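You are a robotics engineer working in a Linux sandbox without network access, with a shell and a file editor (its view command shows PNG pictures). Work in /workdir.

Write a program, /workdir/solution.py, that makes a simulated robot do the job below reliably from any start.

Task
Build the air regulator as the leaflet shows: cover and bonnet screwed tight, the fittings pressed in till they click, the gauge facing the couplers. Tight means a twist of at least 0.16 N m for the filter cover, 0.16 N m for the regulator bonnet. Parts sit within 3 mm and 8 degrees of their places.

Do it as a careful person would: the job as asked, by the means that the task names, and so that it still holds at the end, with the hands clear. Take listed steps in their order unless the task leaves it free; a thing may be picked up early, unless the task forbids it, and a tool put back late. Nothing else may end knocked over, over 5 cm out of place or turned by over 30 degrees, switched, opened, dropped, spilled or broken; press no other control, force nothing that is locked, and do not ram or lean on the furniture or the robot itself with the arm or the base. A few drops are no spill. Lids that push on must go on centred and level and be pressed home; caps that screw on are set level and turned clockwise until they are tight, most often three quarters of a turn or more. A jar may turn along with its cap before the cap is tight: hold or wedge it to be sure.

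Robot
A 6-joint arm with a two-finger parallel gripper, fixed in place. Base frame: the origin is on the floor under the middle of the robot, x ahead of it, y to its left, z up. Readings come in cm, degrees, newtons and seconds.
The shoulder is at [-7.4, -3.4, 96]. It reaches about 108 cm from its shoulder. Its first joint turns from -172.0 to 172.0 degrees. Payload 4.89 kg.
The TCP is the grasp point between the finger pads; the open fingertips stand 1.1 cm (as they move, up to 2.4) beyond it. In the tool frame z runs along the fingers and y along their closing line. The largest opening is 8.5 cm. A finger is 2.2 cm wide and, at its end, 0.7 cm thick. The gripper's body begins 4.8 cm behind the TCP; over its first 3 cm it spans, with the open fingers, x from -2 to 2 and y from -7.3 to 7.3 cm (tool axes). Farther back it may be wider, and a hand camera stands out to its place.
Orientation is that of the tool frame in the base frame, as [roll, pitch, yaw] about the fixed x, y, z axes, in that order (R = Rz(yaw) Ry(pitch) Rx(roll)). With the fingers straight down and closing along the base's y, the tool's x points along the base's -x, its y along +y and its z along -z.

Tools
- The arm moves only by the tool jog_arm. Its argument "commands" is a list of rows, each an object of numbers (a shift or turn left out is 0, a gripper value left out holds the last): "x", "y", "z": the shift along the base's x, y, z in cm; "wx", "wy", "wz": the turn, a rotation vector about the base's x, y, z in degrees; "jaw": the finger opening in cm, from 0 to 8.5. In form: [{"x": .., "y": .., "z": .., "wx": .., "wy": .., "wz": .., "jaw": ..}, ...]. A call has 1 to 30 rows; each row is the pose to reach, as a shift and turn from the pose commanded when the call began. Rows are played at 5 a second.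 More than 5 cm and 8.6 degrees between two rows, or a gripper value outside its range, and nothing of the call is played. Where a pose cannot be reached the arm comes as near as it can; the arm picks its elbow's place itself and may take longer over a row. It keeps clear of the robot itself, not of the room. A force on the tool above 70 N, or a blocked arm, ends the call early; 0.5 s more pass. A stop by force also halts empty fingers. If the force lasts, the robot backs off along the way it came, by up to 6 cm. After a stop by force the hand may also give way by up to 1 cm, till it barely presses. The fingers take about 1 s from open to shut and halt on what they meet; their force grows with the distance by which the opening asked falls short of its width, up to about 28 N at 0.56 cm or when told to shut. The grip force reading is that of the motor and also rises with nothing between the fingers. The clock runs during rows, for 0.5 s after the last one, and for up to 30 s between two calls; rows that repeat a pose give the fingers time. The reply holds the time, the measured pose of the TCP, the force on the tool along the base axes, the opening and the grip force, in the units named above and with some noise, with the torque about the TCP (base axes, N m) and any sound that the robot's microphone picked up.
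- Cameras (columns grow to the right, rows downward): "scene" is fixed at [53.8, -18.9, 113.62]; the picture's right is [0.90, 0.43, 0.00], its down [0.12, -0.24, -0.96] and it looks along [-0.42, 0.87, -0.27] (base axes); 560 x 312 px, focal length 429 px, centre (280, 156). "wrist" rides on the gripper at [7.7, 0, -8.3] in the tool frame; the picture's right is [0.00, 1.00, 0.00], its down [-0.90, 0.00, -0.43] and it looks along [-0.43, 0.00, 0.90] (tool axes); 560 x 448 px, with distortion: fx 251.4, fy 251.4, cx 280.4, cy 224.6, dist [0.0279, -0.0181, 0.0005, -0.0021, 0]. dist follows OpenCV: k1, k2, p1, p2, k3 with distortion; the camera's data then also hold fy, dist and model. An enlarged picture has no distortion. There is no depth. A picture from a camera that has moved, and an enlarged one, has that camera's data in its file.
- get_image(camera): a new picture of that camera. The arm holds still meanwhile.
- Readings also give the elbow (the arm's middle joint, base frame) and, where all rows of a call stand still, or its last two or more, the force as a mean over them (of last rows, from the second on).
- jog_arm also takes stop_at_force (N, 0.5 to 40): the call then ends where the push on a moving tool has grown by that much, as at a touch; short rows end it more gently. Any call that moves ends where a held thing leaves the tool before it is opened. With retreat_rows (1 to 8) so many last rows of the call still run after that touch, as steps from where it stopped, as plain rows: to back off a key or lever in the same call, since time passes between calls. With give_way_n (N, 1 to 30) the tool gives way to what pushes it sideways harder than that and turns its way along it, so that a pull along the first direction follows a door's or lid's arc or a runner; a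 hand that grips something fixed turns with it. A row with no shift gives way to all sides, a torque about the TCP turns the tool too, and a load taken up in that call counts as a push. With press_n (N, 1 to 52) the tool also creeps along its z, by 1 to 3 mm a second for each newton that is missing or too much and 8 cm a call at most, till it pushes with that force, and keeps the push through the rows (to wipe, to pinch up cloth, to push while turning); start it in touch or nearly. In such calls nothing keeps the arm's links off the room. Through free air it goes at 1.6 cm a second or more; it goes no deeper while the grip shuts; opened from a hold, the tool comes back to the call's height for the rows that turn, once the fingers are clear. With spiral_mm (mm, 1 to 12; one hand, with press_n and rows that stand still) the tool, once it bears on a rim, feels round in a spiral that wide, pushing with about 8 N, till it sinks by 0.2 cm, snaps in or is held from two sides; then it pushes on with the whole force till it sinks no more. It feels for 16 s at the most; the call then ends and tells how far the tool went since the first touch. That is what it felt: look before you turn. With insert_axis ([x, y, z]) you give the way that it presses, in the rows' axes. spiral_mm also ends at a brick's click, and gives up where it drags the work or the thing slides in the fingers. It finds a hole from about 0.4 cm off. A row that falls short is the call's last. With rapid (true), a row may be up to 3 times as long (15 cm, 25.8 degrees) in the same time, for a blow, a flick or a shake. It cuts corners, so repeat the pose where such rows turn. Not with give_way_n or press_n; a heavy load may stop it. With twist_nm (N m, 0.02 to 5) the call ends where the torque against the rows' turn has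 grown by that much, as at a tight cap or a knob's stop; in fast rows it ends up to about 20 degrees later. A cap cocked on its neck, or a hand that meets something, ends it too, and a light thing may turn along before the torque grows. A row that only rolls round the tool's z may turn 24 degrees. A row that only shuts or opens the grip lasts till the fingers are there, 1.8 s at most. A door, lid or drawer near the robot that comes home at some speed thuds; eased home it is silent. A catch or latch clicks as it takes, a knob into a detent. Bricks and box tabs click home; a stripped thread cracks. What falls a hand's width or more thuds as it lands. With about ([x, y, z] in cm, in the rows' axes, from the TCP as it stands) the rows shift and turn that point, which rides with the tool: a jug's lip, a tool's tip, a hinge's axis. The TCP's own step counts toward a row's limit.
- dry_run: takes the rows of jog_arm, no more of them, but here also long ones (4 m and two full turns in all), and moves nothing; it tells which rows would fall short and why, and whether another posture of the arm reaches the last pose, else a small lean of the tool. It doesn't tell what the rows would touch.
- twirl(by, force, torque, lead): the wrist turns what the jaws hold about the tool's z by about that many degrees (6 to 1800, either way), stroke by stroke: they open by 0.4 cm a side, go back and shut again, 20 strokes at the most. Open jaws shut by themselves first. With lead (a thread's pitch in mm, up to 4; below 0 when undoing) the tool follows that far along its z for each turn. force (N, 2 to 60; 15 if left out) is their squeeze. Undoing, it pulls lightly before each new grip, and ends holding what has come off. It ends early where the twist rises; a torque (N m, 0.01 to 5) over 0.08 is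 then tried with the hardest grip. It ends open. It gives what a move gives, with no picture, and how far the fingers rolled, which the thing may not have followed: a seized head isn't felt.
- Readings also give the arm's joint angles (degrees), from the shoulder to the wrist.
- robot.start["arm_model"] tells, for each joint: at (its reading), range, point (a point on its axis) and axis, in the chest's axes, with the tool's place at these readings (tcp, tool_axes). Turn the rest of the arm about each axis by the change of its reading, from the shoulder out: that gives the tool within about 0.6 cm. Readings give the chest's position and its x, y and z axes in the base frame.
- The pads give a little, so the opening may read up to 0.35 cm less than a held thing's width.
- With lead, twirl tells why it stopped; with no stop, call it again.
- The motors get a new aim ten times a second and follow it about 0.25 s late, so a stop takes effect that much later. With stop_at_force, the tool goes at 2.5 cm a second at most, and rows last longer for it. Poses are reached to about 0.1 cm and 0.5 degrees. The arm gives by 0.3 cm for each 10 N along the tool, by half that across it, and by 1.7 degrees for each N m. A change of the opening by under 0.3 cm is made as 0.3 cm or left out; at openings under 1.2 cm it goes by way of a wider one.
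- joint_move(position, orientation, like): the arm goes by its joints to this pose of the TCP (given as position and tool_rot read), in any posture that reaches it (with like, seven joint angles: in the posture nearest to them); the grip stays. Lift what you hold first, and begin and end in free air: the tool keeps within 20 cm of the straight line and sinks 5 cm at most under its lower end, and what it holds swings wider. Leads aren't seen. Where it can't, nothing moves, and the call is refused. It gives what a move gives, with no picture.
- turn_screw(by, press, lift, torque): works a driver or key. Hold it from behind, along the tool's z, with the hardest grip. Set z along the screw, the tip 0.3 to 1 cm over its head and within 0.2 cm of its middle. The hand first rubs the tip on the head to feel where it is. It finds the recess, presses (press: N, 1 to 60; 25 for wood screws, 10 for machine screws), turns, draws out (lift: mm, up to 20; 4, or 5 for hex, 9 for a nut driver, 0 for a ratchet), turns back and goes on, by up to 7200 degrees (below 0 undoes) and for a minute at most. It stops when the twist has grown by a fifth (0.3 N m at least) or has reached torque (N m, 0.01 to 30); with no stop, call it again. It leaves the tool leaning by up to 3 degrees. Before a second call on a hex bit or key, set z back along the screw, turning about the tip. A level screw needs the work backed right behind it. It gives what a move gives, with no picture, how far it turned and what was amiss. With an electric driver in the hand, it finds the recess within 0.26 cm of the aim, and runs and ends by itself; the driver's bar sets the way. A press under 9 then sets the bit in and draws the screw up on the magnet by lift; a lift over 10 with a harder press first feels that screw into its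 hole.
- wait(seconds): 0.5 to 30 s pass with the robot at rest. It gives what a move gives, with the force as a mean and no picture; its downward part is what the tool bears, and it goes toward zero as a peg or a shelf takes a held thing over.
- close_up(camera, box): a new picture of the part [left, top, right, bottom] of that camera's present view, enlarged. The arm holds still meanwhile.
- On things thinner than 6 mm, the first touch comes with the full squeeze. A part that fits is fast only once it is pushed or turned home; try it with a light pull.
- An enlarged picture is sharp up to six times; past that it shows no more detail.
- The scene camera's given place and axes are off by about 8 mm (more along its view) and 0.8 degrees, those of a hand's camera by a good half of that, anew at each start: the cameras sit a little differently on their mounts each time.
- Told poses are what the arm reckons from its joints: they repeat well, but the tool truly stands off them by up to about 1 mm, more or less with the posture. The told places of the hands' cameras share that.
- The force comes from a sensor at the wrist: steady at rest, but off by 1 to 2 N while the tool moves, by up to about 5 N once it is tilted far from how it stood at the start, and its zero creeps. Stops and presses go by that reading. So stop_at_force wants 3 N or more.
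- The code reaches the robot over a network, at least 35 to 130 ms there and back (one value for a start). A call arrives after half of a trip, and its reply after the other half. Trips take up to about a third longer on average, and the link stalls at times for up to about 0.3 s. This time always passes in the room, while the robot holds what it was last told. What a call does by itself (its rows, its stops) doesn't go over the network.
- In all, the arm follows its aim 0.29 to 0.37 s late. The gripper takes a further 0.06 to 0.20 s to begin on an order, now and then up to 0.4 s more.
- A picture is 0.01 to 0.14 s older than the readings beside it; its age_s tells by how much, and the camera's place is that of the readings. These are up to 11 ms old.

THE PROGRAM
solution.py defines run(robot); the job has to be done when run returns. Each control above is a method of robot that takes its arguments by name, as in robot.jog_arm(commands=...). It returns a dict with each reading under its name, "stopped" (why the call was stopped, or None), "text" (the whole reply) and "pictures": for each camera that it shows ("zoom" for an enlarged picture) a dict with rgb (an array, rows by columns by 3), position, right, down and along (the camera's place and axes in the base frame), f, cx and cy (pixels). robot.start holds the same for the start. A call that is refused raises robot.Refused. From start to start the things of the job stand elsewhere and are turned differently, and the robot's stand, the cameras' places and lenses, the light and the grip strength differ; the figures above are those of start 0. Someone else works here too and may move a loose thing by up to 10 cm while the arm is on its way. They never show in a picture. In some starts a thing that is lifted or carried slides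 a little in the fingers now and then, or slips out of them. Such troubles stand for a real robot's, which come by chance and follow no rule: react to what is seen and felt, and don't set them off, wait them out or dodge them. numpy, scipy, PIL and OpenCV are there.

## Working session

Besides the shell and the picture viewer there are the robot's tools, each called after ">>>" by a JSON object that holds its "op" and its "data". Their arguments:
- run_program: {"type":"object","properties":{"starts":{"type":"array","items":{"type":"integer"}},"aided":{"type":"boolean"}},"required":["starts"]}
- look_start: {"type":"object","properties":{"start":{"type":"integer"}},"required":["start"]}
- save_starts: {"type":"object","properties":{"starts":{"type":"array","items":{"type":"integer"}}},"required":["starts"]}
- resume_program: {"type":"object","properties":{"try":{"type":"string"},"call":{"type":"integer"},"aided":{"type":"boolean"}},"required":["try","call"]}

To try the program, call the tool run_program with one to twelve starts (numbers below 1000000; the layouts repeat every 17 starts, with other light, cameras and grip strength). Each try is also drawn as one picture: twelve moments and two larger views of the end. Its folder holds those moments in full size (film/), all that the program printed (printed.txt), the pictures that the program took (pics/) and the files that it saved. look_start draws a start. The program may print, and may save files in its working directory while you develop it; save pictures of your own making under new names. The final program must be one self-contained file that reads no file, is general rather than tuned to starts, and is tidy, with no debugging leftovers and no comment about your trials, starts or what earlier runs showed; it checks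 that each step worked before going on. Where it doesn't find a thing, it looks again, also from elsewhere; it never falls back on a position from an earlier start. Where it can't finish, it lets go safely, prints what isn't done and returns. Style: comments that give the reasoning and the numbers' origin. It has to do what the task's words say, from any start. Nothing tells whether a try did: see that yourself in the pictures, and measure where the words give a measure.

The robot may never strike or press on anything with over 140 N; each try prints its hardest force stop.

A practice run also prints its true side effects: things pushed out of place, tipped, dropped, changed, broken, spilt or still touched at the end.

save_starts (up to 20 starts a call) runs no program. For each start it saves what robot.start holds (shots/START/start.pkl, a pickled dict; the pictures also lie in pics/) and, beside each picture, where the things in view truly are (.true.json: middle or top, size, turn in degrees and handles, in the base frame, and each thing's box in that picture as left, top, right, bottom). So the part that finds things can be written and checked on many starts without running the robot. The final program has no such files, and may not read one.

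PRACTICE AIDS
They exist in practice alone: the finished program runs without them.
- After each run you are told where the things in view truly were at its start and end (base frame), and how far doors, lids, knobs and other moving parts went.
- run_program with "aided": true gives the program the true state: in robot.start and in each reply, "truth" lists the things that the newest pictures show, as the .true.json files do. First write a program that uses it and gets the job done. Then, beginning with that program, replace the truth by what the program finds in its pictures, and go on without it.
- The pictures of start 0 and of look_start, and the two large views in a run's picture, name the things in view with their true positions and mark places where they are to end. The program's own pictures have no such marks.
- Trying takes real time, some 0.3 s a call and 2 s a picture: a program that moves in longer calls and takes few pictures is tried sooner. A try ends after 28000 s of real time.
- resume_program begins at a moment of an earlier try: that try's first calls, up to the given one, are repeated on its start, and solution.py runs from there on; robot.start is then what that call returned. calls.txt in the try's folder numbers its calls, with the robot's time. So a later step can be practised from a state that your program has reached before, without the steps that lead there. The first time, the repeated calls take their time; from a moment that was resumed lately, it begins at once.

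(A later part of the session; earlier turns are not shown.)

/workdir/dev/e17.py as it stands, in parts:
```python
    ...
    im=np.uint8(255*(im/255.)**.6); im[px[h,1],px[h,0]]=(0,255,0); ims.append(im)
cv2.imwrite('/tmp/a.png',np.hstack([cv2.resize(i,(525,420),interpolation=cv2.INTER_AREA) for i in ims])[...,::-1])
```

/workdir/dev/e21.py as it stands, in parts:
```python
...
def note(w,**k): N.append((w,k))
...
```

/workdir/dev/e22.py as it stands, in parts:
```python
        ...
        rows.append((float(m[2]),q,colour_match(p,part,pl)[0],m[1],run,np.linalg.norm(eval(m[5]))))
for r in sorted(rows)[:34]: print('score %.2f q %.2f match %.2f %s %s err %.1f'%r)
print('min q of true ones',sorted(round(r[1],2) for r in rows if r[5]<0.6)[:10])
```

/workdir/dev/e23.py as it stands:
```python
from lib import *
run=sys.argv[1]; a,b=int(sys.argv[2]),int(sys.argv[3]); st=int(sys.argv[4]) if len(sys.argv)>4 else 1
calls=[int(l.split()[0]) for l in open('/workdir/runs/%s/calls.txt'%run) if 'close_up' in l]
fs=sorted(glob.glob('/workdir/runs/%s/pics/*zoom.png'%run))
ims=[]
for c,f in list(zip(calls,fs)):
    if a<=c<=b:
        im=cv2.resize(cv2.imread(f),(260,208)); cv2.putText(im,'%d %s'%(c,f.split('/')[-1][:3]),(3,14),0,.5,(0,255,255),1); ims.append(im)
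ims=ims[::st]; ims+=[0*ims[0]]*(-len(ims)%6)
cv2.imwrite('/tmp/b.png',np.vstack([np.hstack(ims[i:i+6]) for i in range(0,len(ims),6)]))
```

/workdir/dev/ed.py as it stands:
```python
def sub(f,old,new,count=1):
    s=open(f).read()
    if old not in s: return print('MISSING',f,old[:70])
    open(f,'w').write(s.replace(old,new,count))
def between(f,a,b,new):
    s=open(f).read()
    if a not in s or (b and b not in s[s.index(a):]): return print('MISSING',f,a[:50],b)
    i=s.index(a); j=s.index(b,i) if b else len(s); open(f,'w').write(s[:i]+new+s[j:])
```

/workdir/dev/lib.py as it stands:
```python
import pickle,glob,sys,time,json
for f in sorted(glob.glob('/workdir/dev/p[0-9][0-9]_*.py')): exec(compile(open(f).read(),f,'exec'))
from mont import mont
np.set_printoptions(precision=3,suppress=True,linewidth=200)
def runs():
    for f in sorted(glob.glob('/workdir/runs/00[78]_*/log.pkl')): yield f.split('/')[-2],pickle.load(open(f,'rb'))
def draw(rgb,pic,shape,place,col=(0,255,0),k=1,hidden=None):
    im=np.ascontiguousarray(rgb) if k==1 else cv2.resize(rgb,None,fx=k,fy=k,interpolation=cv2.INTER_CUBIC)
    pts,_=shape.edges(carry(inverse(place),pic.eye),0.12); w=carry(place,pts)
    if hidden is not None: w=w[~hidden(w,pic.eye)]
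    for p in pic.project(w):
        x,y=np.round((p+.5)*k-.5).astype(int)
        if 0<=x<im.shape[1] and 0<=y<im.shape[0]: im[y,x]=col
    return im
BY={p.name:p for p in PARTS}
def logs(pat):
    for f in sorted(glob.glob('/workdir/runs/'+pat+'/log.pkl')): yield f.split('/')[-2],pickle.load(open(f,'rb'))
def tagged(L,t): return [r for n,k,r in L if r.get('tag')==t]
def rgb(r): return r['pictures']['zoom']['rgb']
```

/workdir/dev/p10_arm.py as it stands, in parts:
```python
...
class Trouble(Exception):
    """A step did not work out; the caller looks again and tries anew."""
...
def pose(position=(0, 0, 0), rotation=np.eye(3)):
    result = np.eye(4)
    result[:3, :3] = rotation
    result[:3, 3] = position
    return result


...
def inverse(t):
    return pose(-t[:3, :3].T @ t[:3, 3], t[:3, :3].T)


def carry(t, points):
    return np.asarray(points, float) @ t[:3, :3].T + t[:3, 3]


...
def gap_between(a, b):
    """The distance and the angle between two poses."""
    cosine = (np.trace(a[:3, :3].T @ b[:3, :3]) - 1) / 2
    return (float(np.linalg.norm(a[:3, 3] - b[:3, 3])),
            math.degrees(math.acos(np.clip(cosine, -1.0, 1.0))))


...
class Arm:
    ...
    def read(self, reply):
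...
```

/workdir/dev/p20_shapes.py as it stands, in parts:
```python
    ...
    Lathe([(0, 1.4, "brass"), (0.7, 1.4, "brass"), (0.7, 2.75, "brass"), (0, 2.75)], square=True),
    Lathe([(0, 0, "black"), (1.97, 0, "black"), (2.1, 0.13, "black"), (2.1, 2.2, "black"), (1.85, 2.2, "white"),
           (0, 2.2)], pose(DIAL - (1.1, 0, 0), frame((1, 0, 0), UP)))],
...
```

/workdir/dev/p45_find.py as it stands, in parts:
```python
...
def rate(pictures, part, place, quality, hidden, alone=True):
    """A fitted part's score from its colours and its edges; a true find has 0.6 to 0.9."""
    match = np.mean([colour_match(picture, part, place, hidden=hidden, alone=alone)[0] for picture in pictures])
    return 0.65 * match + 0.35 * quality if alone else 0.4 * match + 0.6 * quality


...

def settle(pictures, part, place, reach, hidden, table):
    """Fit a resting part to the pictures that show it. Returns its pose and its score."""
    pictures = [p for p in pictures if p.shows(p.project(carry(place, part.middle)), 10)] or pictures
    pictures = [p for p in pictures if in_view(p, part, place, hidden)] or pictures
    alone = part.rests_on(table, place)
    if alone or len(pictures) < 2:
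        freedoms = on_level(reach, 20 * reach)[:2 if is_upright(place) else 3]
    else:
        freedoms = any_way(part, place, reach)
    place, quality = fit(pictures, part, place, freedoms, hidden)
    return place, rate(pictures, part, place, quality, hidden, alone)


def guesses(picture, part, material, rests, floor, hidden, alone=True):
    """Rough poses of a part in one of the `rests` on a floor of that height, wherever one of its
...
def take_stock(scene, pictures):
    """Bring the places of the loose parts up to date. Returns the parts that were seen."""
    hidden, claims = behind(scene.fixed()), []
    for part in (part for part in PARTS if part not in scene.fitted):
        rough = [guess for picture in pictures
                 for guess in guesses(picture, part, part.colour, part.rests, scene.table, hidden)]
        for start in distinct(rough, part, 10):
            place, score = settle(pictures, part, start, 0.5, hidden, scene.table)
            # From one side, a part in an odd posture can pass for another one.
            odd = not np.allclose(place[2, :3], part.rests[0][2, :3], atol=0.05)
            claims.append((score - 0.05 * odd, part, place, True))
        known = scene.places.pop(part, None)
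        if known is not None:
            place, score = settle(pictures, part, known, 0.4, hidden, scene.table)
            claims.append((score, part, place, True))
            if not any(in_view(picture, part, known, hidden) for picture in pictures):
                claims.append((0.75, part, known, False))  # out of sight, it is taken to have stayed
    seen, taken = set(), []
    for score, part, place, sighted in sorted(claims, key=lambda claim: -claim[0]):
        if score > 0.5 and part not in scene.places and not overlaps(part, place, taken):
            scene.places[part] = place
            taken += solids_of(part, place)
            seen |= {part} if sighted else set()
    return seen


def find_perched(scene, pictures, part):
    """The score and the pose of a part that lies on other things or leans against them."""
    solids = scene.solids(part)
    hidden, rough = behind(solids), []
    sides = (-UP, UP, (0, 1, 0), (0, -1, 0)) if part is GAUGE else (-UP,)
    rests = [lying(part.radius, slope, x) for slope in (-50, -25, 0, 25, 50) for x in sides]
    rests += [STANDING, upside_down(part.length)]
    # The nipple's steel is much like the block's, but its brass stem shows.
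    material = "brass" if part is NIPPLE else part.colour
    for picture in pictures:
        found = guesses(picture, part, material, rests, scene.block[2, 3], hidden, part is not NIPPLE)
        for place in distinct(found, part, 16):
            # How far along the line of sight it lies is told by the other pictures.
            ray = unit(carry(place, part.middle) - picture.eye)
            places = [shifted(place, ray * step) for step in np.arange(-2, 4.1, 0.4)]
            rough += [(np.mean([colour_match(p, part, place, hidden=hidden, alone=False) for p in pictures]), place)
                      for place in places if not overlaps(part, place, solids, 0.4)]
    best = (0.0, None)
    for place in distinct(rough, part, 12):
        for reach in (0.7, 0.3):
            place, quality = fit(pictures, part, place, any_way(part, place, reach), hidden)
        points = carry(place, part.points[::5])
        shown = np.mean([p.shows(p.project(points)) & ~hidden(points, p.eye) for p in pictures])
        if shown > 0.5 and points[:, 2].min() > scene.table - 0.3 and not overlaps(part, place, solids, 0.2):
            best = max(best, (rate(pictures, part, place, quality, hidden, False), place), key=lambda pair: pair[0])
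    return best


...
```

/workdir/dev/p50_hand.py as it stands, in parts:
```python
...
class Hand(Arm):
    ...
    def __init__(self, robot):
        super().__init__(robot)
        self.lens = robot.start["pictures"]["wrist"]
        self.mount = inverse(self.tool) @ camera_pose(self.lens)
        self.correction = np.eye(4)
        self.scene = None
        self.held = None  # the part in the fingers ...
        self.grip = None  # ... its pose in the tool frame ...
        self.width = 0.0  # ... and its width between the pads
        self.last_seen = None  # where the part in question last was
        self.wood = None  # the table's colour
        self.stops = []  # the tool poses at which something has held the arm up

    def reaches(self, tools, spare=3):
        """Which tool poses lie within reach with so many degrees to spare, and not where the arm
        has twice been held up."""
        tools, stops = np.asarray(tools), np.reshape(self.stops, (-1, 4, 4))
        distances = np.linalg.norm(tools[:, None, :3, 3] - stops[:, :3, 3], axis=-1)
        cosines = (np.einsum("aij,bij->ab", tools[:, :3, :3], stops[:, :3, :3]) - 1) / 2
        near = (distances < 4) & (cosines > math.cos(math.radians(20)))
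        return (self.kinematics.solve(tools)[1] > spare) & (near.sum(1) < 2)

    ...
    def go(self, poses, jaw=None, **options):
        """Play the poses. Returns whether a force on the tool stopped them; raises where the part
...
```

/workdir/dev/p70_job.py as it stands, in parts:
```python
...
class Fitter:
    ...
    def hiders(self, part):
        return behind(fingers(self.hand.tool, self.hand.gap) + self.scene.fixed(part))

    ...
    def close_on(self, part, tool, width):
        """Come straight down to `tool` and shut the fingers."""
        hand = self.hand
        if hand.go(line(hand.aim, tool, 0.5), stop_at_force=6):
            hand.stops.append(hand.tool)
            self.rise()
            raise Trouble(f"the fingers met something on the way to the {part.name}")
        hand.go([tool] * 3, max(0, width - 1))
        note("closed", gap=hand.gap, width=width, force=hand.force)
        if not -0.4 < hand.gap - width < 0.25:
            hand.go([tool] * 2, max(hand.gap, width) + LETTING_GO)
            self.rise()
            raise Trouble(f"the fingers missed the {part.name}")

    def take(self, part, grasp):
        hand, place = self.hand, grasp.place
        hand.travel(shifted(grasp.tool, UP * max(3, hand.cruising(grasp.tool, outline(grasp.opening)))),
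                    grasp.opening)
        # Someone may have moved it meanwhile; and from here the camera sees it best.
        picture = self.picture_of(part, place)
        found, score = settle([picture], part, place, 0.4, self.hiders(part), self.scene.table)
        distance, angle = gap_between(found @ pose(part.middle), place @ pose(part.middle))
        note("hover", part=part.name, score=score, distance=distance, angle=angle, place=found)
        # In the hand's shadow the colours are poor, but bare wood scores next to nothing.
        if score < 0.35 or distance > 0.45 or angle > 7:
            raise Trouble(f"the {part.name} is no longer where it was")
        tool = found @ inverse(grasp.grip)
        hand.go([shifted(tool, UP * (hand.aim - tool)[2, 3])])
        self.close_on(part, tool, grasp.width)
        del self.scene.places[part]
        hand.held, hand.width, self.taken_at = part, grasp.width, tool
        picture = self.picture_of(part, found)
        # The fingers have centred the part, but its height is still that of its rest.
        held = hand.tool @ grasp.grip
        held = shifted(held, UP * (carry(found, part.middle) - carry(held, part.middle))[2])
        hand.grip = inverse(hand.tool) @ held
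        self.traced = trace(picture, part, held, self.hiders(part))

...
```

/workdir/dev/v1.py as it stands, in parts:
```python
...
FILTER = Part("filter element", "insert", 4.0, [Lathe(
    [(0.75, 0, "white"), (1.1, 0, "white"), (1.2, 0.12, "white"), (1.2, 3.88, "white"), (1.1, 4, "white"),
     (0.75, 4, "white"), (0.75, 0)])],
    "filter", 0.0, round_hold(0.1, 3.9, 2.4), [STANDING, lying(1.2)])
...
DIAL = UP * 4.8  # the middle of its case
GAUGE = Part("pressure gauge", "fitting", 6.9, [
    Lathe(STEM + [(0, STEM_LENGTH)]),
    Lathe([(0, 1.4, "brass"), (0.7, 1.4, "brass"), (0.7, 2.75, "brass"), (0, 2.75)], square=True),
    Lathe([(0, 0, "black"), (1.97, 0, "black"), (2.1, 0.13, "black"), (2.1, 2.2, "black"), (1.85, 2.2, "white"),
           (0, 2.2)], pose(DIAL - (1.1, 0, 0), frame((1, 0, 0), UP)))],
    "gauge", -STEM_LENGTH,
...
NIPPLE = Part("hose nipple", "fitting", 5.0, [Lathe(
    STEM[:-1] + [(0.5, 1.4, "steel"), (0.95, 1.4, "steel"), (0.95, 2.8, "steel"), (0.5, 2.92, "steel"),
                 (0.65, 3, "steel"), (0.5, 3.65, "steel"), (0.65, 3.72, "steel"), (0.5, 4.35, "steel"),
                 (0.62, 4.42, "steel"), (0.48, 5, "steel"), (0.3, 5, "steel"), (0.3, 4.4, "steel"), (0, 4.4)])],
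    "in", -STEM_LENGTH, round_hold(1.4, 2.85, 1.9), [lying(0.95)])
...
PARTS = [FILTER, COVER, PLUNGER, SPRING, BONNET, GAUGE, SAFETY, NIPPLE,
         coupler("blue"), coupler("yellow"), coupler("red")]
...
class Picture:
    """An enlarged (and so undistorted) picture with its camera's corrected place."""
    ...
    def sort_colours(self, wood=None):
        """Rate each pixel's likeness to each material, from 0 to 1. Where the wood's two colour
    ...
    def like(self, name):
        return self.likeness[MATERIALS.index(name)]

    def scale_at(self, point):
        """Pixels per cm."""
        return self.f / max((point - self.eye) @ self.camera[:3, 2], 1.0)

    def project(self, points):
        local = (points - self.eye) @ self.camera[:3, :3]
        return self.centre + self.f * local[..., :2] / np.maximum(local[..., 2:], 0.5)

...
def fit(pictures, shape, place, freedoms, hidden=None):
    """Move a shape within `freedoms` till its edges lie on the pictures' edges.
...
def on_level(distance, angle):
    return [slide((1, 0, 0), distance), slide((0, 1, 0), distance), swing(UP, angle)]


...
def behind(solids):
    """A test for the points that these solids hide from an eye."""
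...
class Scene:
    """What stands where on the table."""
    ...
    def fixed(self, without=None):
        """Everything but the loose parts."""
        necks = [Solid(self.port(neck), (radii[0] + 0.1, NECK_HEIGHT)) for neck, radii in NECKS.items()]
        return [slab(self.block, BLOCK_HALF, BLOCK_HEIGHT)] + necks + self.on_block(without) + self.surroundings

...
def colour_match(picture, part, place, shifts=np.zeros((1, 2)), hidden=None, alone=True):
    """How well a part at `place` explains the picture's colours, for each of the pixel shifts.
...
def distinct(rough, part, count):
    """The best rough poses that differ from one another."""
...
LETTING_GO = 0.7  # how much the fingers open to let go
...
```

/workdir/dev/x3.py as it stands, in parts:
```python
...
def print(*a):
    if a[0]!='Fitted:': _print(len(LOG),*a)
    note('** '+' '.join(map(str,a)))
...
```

View /tmp/b.png

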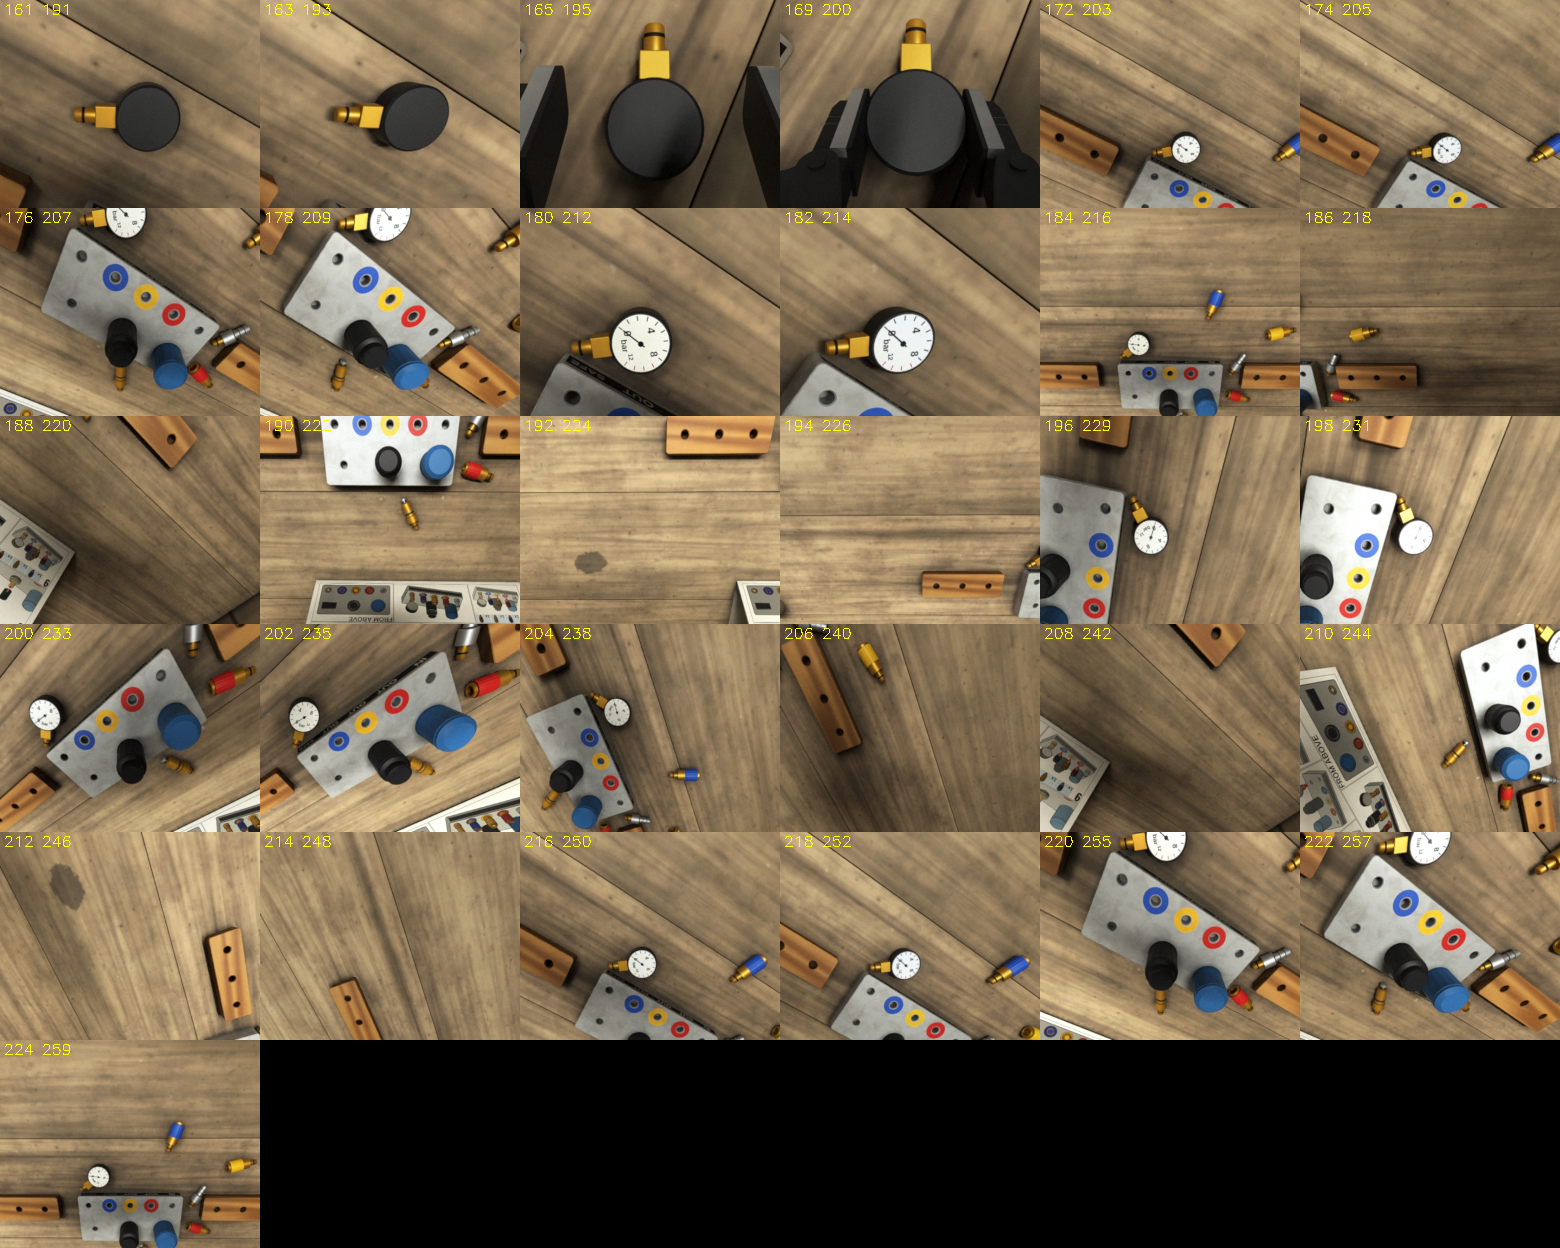

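```bash
cd /workdir/dev; cat > /tmp/e.py <<'EOF'
from ed import *
f='p45_find.py'
sub(f,'''def settle(pictures, part, place, reach, hidden, table):
    """Fit a resting part to the pictures that show it. Returns its pose and its score."""''','''def settle(pictures, part, place, reach, hidden, table):
    """Fit a resting part to the pictures that show it. Returns its pose, its score, and the share
    of its outline that was found."""''')
sub(f,'''    return place, rate(pictures, part, place, quality, hidden, alone)

''','''    return place, rate(pictures, part, place, quality, hidden, alone), quality


def clues(part):
    """The materials by which a part is looked for. With its dial up, the gauge shows little of its case."""
    return [part.colour] + ["white"] * (part is GAUGE)

''')
sub(f,'''        rough = [guess for picture in pictures
                 for guess in guesses(picture, part, part.colour, part.rests, scene.table, hidden)]''','''        rough = [guess for picture, material in itertools.product(pictures, clues(part))
                 for guess in guesses(picture, part, material, part.rests, scene.table, hidden)]''')
sub(f,'place, score = settle(pictures, part, start,','place, score, _ = settle(pictures, part, start,')
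sub(f,'place, score = settle(pictures, part, known,','place, score, _ = settle(pictures, part, known,')
sub(f,'''    material = "brass" if part is NIPPLE else part.colour
    for picture in pictures:
''','''    for picture, material in itertools.product(pictures, ["brass"] if part is NIPPLE else clues(part)):
''')
f='p70_job.py'
between(f,'        found, score = settle([picture]','        tool = found @ inverse(grasp.grip)','''        found, _, quality = settle([picture], part, place, 0.4, self.hiders(part), self.scene.table)
        distance, angle = gap_between(found @ pose(part.middle), place @ pose(part.middle))
        note("hover", part=part.name, score=quality, distance=distance, angle=angle, place=found)
        # In the hand's shadow colours tell little, so the outline decides.
        if quality < 0.4 or distance > 0.45 or angle > 7:
            hand.stops.append(grasp.tool)
            raise Trouble(f"the {part.name} is no longer where it was")
''')
sub(f,'''            hand.go([tool] * 2, max(hand.gap, width) + LETTING_GO)
''','''            hand.stops.append(tool)
            hand.go([tool] * 2, max(hand.gap, width) + LETTING_GO)
''')
sub('p50_hand.py','''        self.stops = []  # the tool poses at which something has held the arm up
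''','''        self.stops = []  # the tool poses at which a step has failed
''')
sub('p50_hand.py','''and not where the arm
        has twice been held up."""''','''and not where a step
        has failed twice."""''')
EOF
PYTHONPATH=. python /tmp/e.py; cat x5.py; cat > e24.py <<'EOF'
from lib import *
from PIL import Image
d=pickle.load(open('/workdir/runs/031_start51/log2.pkl','rb'))
def load(n):
    j=json.load(open('/workdir/runs/030_start51/pics/%03d_zoom.json'%n)); j['rgb']=np.array(Image.open('/workdir/runs/030_start51/pics/%03d_zoom.png'%n).convert('RGB'))
    p=Picture(j,d['correction']); p.sort_colours(d['wood']); return p
for ns in [(203,205),(207,209),(212,214),(216,218,220,222,224,226),(229,231),(233,235)]:
    sc=Scene(d['block']); sc.fitted=set(); ps=[load(n) for n in ns]; t=time.time()
    seen=take_stock(sc,ps)
    print(ns,[(p.name,carry(sc.places[p],p.middle).round(1),sc.places[p][2,0].round(1),'%.2f %.2f'%settle(ps,p,sc.places[p],.3,behind(sc.fixed()),sc.table)[1:]) for p in seen if p in(GAUGE,FILTER)],'%.1fs'%(time.time()-t))
EOF
python e24.py; rm -f /tmp/b.png; grep -n "" ../runs/030_start54/calls.txt | wc -l
```

```text
_set_in=Fitter.set_in; _aim=Fitter.aim_at_port; DONE=set(); RNG=[None]
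def set_in(self,planner):
    hand=self.hand; part=hand.held
    if RNG[0] is None: RNG[0]=np.random.default_rng(int(abs(self.scene.block[0,3])*1000))
    rng=RNG[0]
    if part not in DONE:
        DONE.add(part); u=rng.random()
        if u<0.45:
            _aim(self,planner); move=heading(rng.uniform(0,360))*rng.uniform(0,4)
            goal=shifted(hand.aim,move)
            if hand.room([goal],outline(hand.width+1.5,part,hand.grip),self.scene.solids(part))[0]>0.2: hand.go([goal]*2)
            hand.play([hand.aim]*3,hand.width+1.5); hand.held=None; hand.last_seen=carry(hand.tool@hand.grip,part.middle)
            raise Trouble('TEST drop of the '+part.name)
        if u<0.8:
            off=heading(rng.uniform(0,360))*rng.uniform(0.2,0.4); note('TEST offset',off=off)
            def aim(s,p):
                Fitter.aim_at_port=_aim; return shifted(_aim(s,p),off)
            Fitter.aim_at_port=aim
    return _set_in(self,planner)
Fitter.set_in=set_in
(203, 205) [('pressure gauge', array([21.4, 53.9, 75.1]), np.float64(1.0), '0.61 0.50')] 3.2s
(207, 209) [] 4.3s
(212, 214) [('pressure gauge', array([21.4, 53.9, 75.1]), np.float64(1.0), '0.71 0.62')] 2.4s
(216, 218, 220, 222, 224, 226) [('filter element', array([20. , 54. , 75.2]), np.float64(-1.0), '0.54 0.39')] 11.1s
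(229, 231) [] 2.5s
(233, 235) [('pressure gauge', array([21.5, 54. , 75.1]), np.float64(1.0), '0.53 0.50'), ('filter element', array([31.1, 88.9, 75.2]), np.float64(-1.0), '0.55 0.38')] 5.0s
423
```

```bash
cd /workdir/dev; rm -f /tmp/a.png; cat > e25.py <<'EOF'
exec(open('e24.py').read().split('for ns in')[0])
sc=Scene(d['block']); sc.fitted=set(PARTS)-{GAUGE}; sc.on_block=lambda w=None:[]
take_stock(sc,[load(212),load(214)]); pl=sc.places[GAUGE]; ims=[]
for n in (212,214,203,216,229,231,233):
    p=load(n); hid=behind(sc.fixed()); q=fit([p],GAUGE,pl,on_level(.3,5),hid)
    im=np.array(Image.open('/workdir/runs/030_start51/pics/%03d_zoom.png'%n).convert('RGB'))
    c=p.project(carry(q[0],GAUGE.middle)); r=int(4.2*p.scale_at(pl[:3,3])); x0,y0=int(c[0]-r),int(c[1]-r)
    cut=lambda a:cv2.resize(cv2.copyMakeBorder(a,300,300,300,300,0)[y0+300:y0+300+2*r,x0+300:x0+300+2*r],(240,240))
    k=np.dstack([p.like('brass'),p.like('white'),p.like('black')])
    ims.append(np.vstack([cut(draw(im.copy(),p,GAUGE,q[0],hidden=hid)),cut((k*255).astype(np.uint8))]))
    dial=p.project(carry(q[0],DIAL+(1.1,0,0)+np.array([(0,.8,.5),(0,-.8,.3),(0,0,1.0)]))).astype(int)
    print(n,'q %.2f match %.2f'%(q[1],colour_match(p,GAUGE,q[0],hidden=hid)[0]),'inside %.2f'%colour_match(p,GAUGE,q[0],hidden=hid,alone=False)[0],im[dial[:,1],dial[:,0]].mean(0),np.median(im.reshape(-1,3),0))
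cv2.imwrite('/tmp/a.png',np.hstack(ims)[...,::-1])
EOF
python e25.py
```

```text
212 q 0.66 match 0.70 inside 0.93 [243.333 243.333 229.667] [129. 110.  85.]
214 q 0.61 match 0.80 inside 0.88 [238.667 244.333 242.667] [144. 121.  91.]
203 q 0.50 match 0.62 inside 0.81 [233.333 236.    227.667] [146. 123.  93.]
216 q 0.59 match 0.48 inside 0.79 [237.    235.667 220.   ] [147. 124.  93.]
229 q 0.48 match 0.62 inside 0.82 [233.333 235.667 228.667] [140. 122.  93.]
231 q 0.49 match 0.61 inside 0.74 [255. 255. 255.] [171. 144. 109.]
233 q 0.49 match 0.53 inside 0.81 [228.667 231.667 225.667] [128. 110.  83.]
```

View /tmp/a.png

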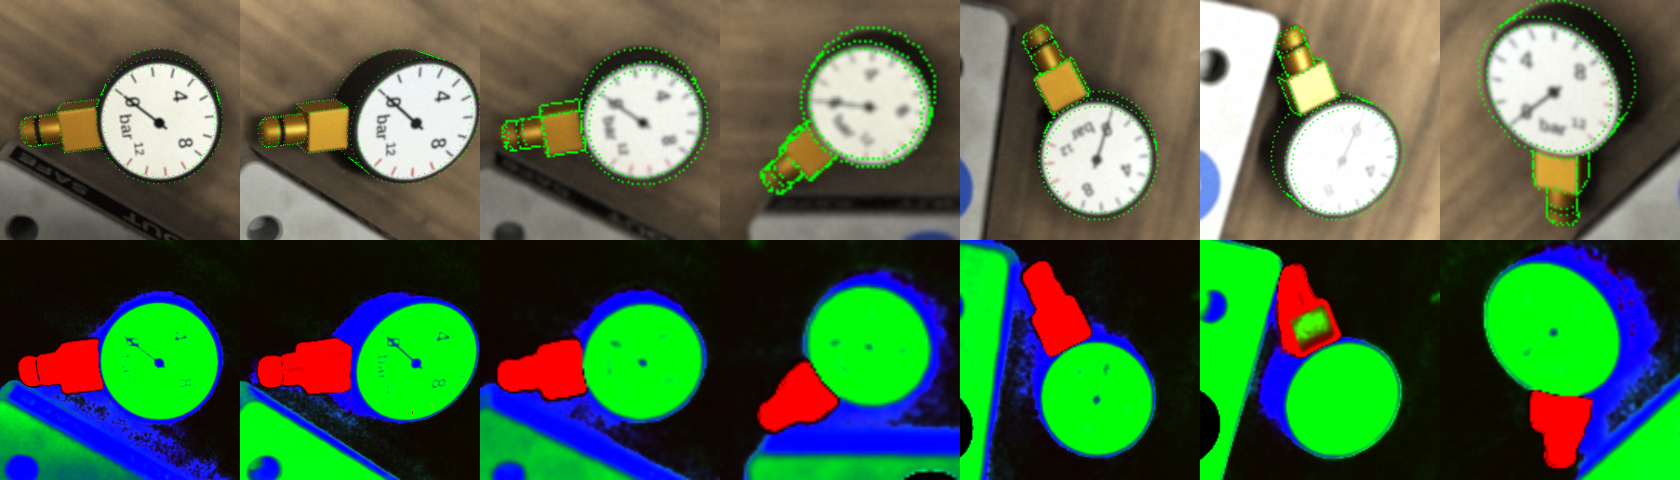

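```bash
cd /workdir/dev; sed -i 's/(2.1, 2.2, "black"), (1.85, 2.2, "white")/(2.1, 2.2, "black"), (1.92, 2.2, "white")/' p20_shapes.py; cat > e26.py <<'EOF'
exec(open('e24.py').read().split('for ns in')[0])
sc=Scene(d['block']); sc.fitted=set(PARTS)-{GAUGE}; sc.on_block=lambda w=None:[]; hid=behind(sc.fixed())
for ns in [(203,205),(207,209),(212,214),(216,218,220,222,224,226),(229,231),(233,235),(238,240,244)]:
    ps=[load(n) for n in ns]; sc.places={}
    rough=[g for p in ps for m in clues(GAUGE) for g in guesses(p,GAUGE,m,GAUGE.rests,sc.table,hid)]
    near=[m for m,pl in rough if math.dist(carry(pl,GAUGE.middle),(21.4,53.9,75.1))<1]
    print(ns,'best near %.2f'%max(near,default=0),'best %.2f'%max(m for m,_ in rough),[(carry(r[0],GAUGE.middle).round(1)[:2].tolist(),int(r[0][2,0].round()),round(float(r[1]),2)) for r in [settle(ps,GAUGE,s,.5,hid,sc.table) for s in distinct(rough,GAUGE,10)]][:4],len(take_stock(sc,ps)))
EOF
python e26.py
```

```text
(203, 205) best near 0.78 best 0.78 [([21.4, 53.9], 1, 0.65), ([18.8, 54.6], 1, 0.52), ([20.1, 52.7], 1, 0.49), ([18.8, 53.4], 1, 0.49)] 1
(207, 209) best near 0.73 best 0.73 [([21.4, 53.9], 1, 0.64), ([20.2, 52.7], 1, 0.52), ([20.9, 55.2], 1, 0.45), ([19.1, 53.1], 1, 0.53)] 1
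(212, 214) best near 0.72 best 0.72 [([21.4, 53.9], 1, 0.77), ([19.2, 55.0], 1, 0.58), ([20.3, 52.7], 1, 0.57), ([20.2, 55.4], 1, 0.58)] 1
(216, 218, 220, 222, 224, 226) best near 0.69 best 0.69 [([21.4, 53.8], 1, 0.54), ([24.7, 57.0], 1, -0.11), ([24.9, 55.4], 1, 0.19), ([24.6, 57.1], 1, 0.15)] 0
(229, 231) best near 0.69 best 0.69 [([21.4, 53.8], 1, 0.62), ([19.7, 52.6], 1, 0.46), ([18.8, 54.3], 1, 0.48), ([20.9, 55.0], 1, 0.5)] 1
(233, 235) best near 0.71 best 0.71 [([21.5, 53.9], 1, 0.61), ([19.0, 54.8], 1, 0.43), ([18.9, 53.3], 1, 0.44), ([20.0, 52.7], 1, 0.43)] 1
(238, 240, 244) best near 0.69 best 0.69 [([21.5, 53.8], 1, 0.53), ([21.5, 53.8], -1, 0.26), ([36.8, 95.5], 1, 0.18), ([19.6, 55.2], 1, 0.45)] 0
```

```bash
cd /workdir/dev; rm -f /tmp/b.png; python e23.py 030_start54 252 300; awk 'NR>=262 && NR<=285' ../runs/030_start54/calls.txt | tr '\n' ';'
```

```text
262 623.5 s jog_arm;263 626.0 s jog_arm;264 626.1 s close_up;265 627.9 s jog_arm;266 627.9 s close_up;267 635.1 s jog_arm;268 635.2 s close_up;269 636.2 s jog_arm;270 639.7 s jog_arm;271 641.6 s jog_arm;272 641.7 s close_up;273 643.5 s jog_arm;274 648.3 s jog_arm;275 649.7 s jog_arm;276 651.0 s jog_arm;277 651.9 s jog_arm;278 656.2 s jog_arm;279 656.3 s close_up;280 658.3 s jog_arm;281 658.4 s close_up;282 664.2 s jog_arm;283 664.3 s close_up;284 665.3 s jog_arm;285 668.8 s jog_arm;
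```

View /tmp/b.png

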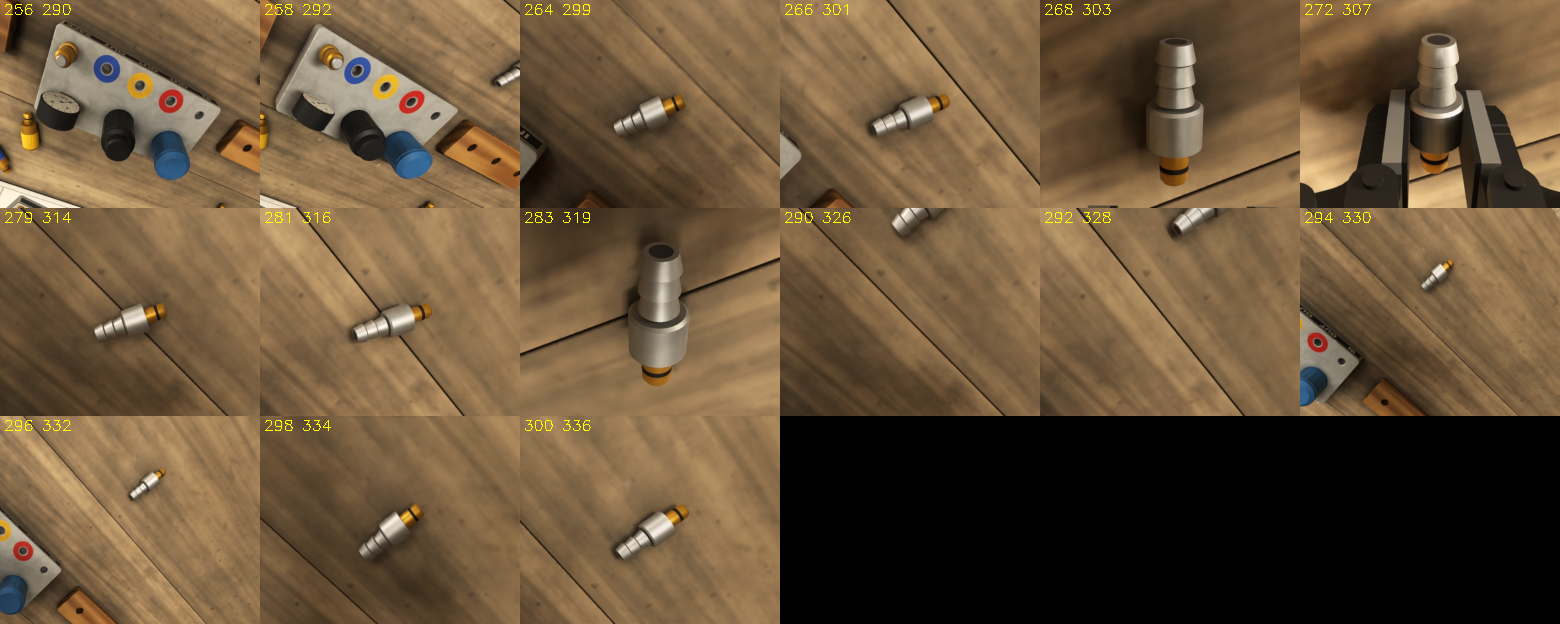

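```bash
cd /workdir/dev; ls; wc -l p*.py; cat mk.sh; ls ../runs | tail -20
```

```text
base0.py
cal.pkl
cal11.pkl
close.pkl
col.pkl
e1.py
e10.py
e11.py
e12.py
e13.py
e14.py
e15.py
e16.py
e17.py
e18.py
e19.py
e2.py
e20.py
e21.py
e22.py
e23.py
e24.py
e25.py
e26.py
e3.py
e4.py
e5.py
e6.py
e7.py
e8.py
e9.py
ed.py
final.py
geo.py
lib.py
mk.sh
mont.py
n.sh
p00_head.py
p10_arm.py
p20_shapes.py
p30_vision.py
p40_scene.py
p45_find.py
p50_hand.py
p60_grasps.py
p70_job.py
poses.pkl
rs.py
scenes.pkl
t1.py
t2.py
t3.py
t4.py
t5.py
t6.py
tmp_pic.py
v1.py
v2.py
v3.py
v4.py
v5.py
v6.py
v7.py
x0.py
x1.py
x1a.py
x2.py
x3.py
x5.py
x6.py
    28 p00_head.py
   218 p10_arm.py
   325 p20_shapes.py
   263 p30_vision.py
   130 p40_scene.py
   249 p45_find.py
   192 p50_hand.py
   217 p60_grasps.py
   638 p70_job.py
  2260 total
#!/bin/sh
cd /workdir/dev; cat p[0-9][0-9]_*.py "$@" > ../solution.py; python -m py_compile ../solution.py
026_start47
026_start48
027_start32
027_start42
028_start42
028_start44
029_start49
030_start50
030_start51
030_start52
030_start53
030_start54
030_start55
030_start56
030_start57
030_start58
030_start59
031_start51
031_start54
031_start55
```

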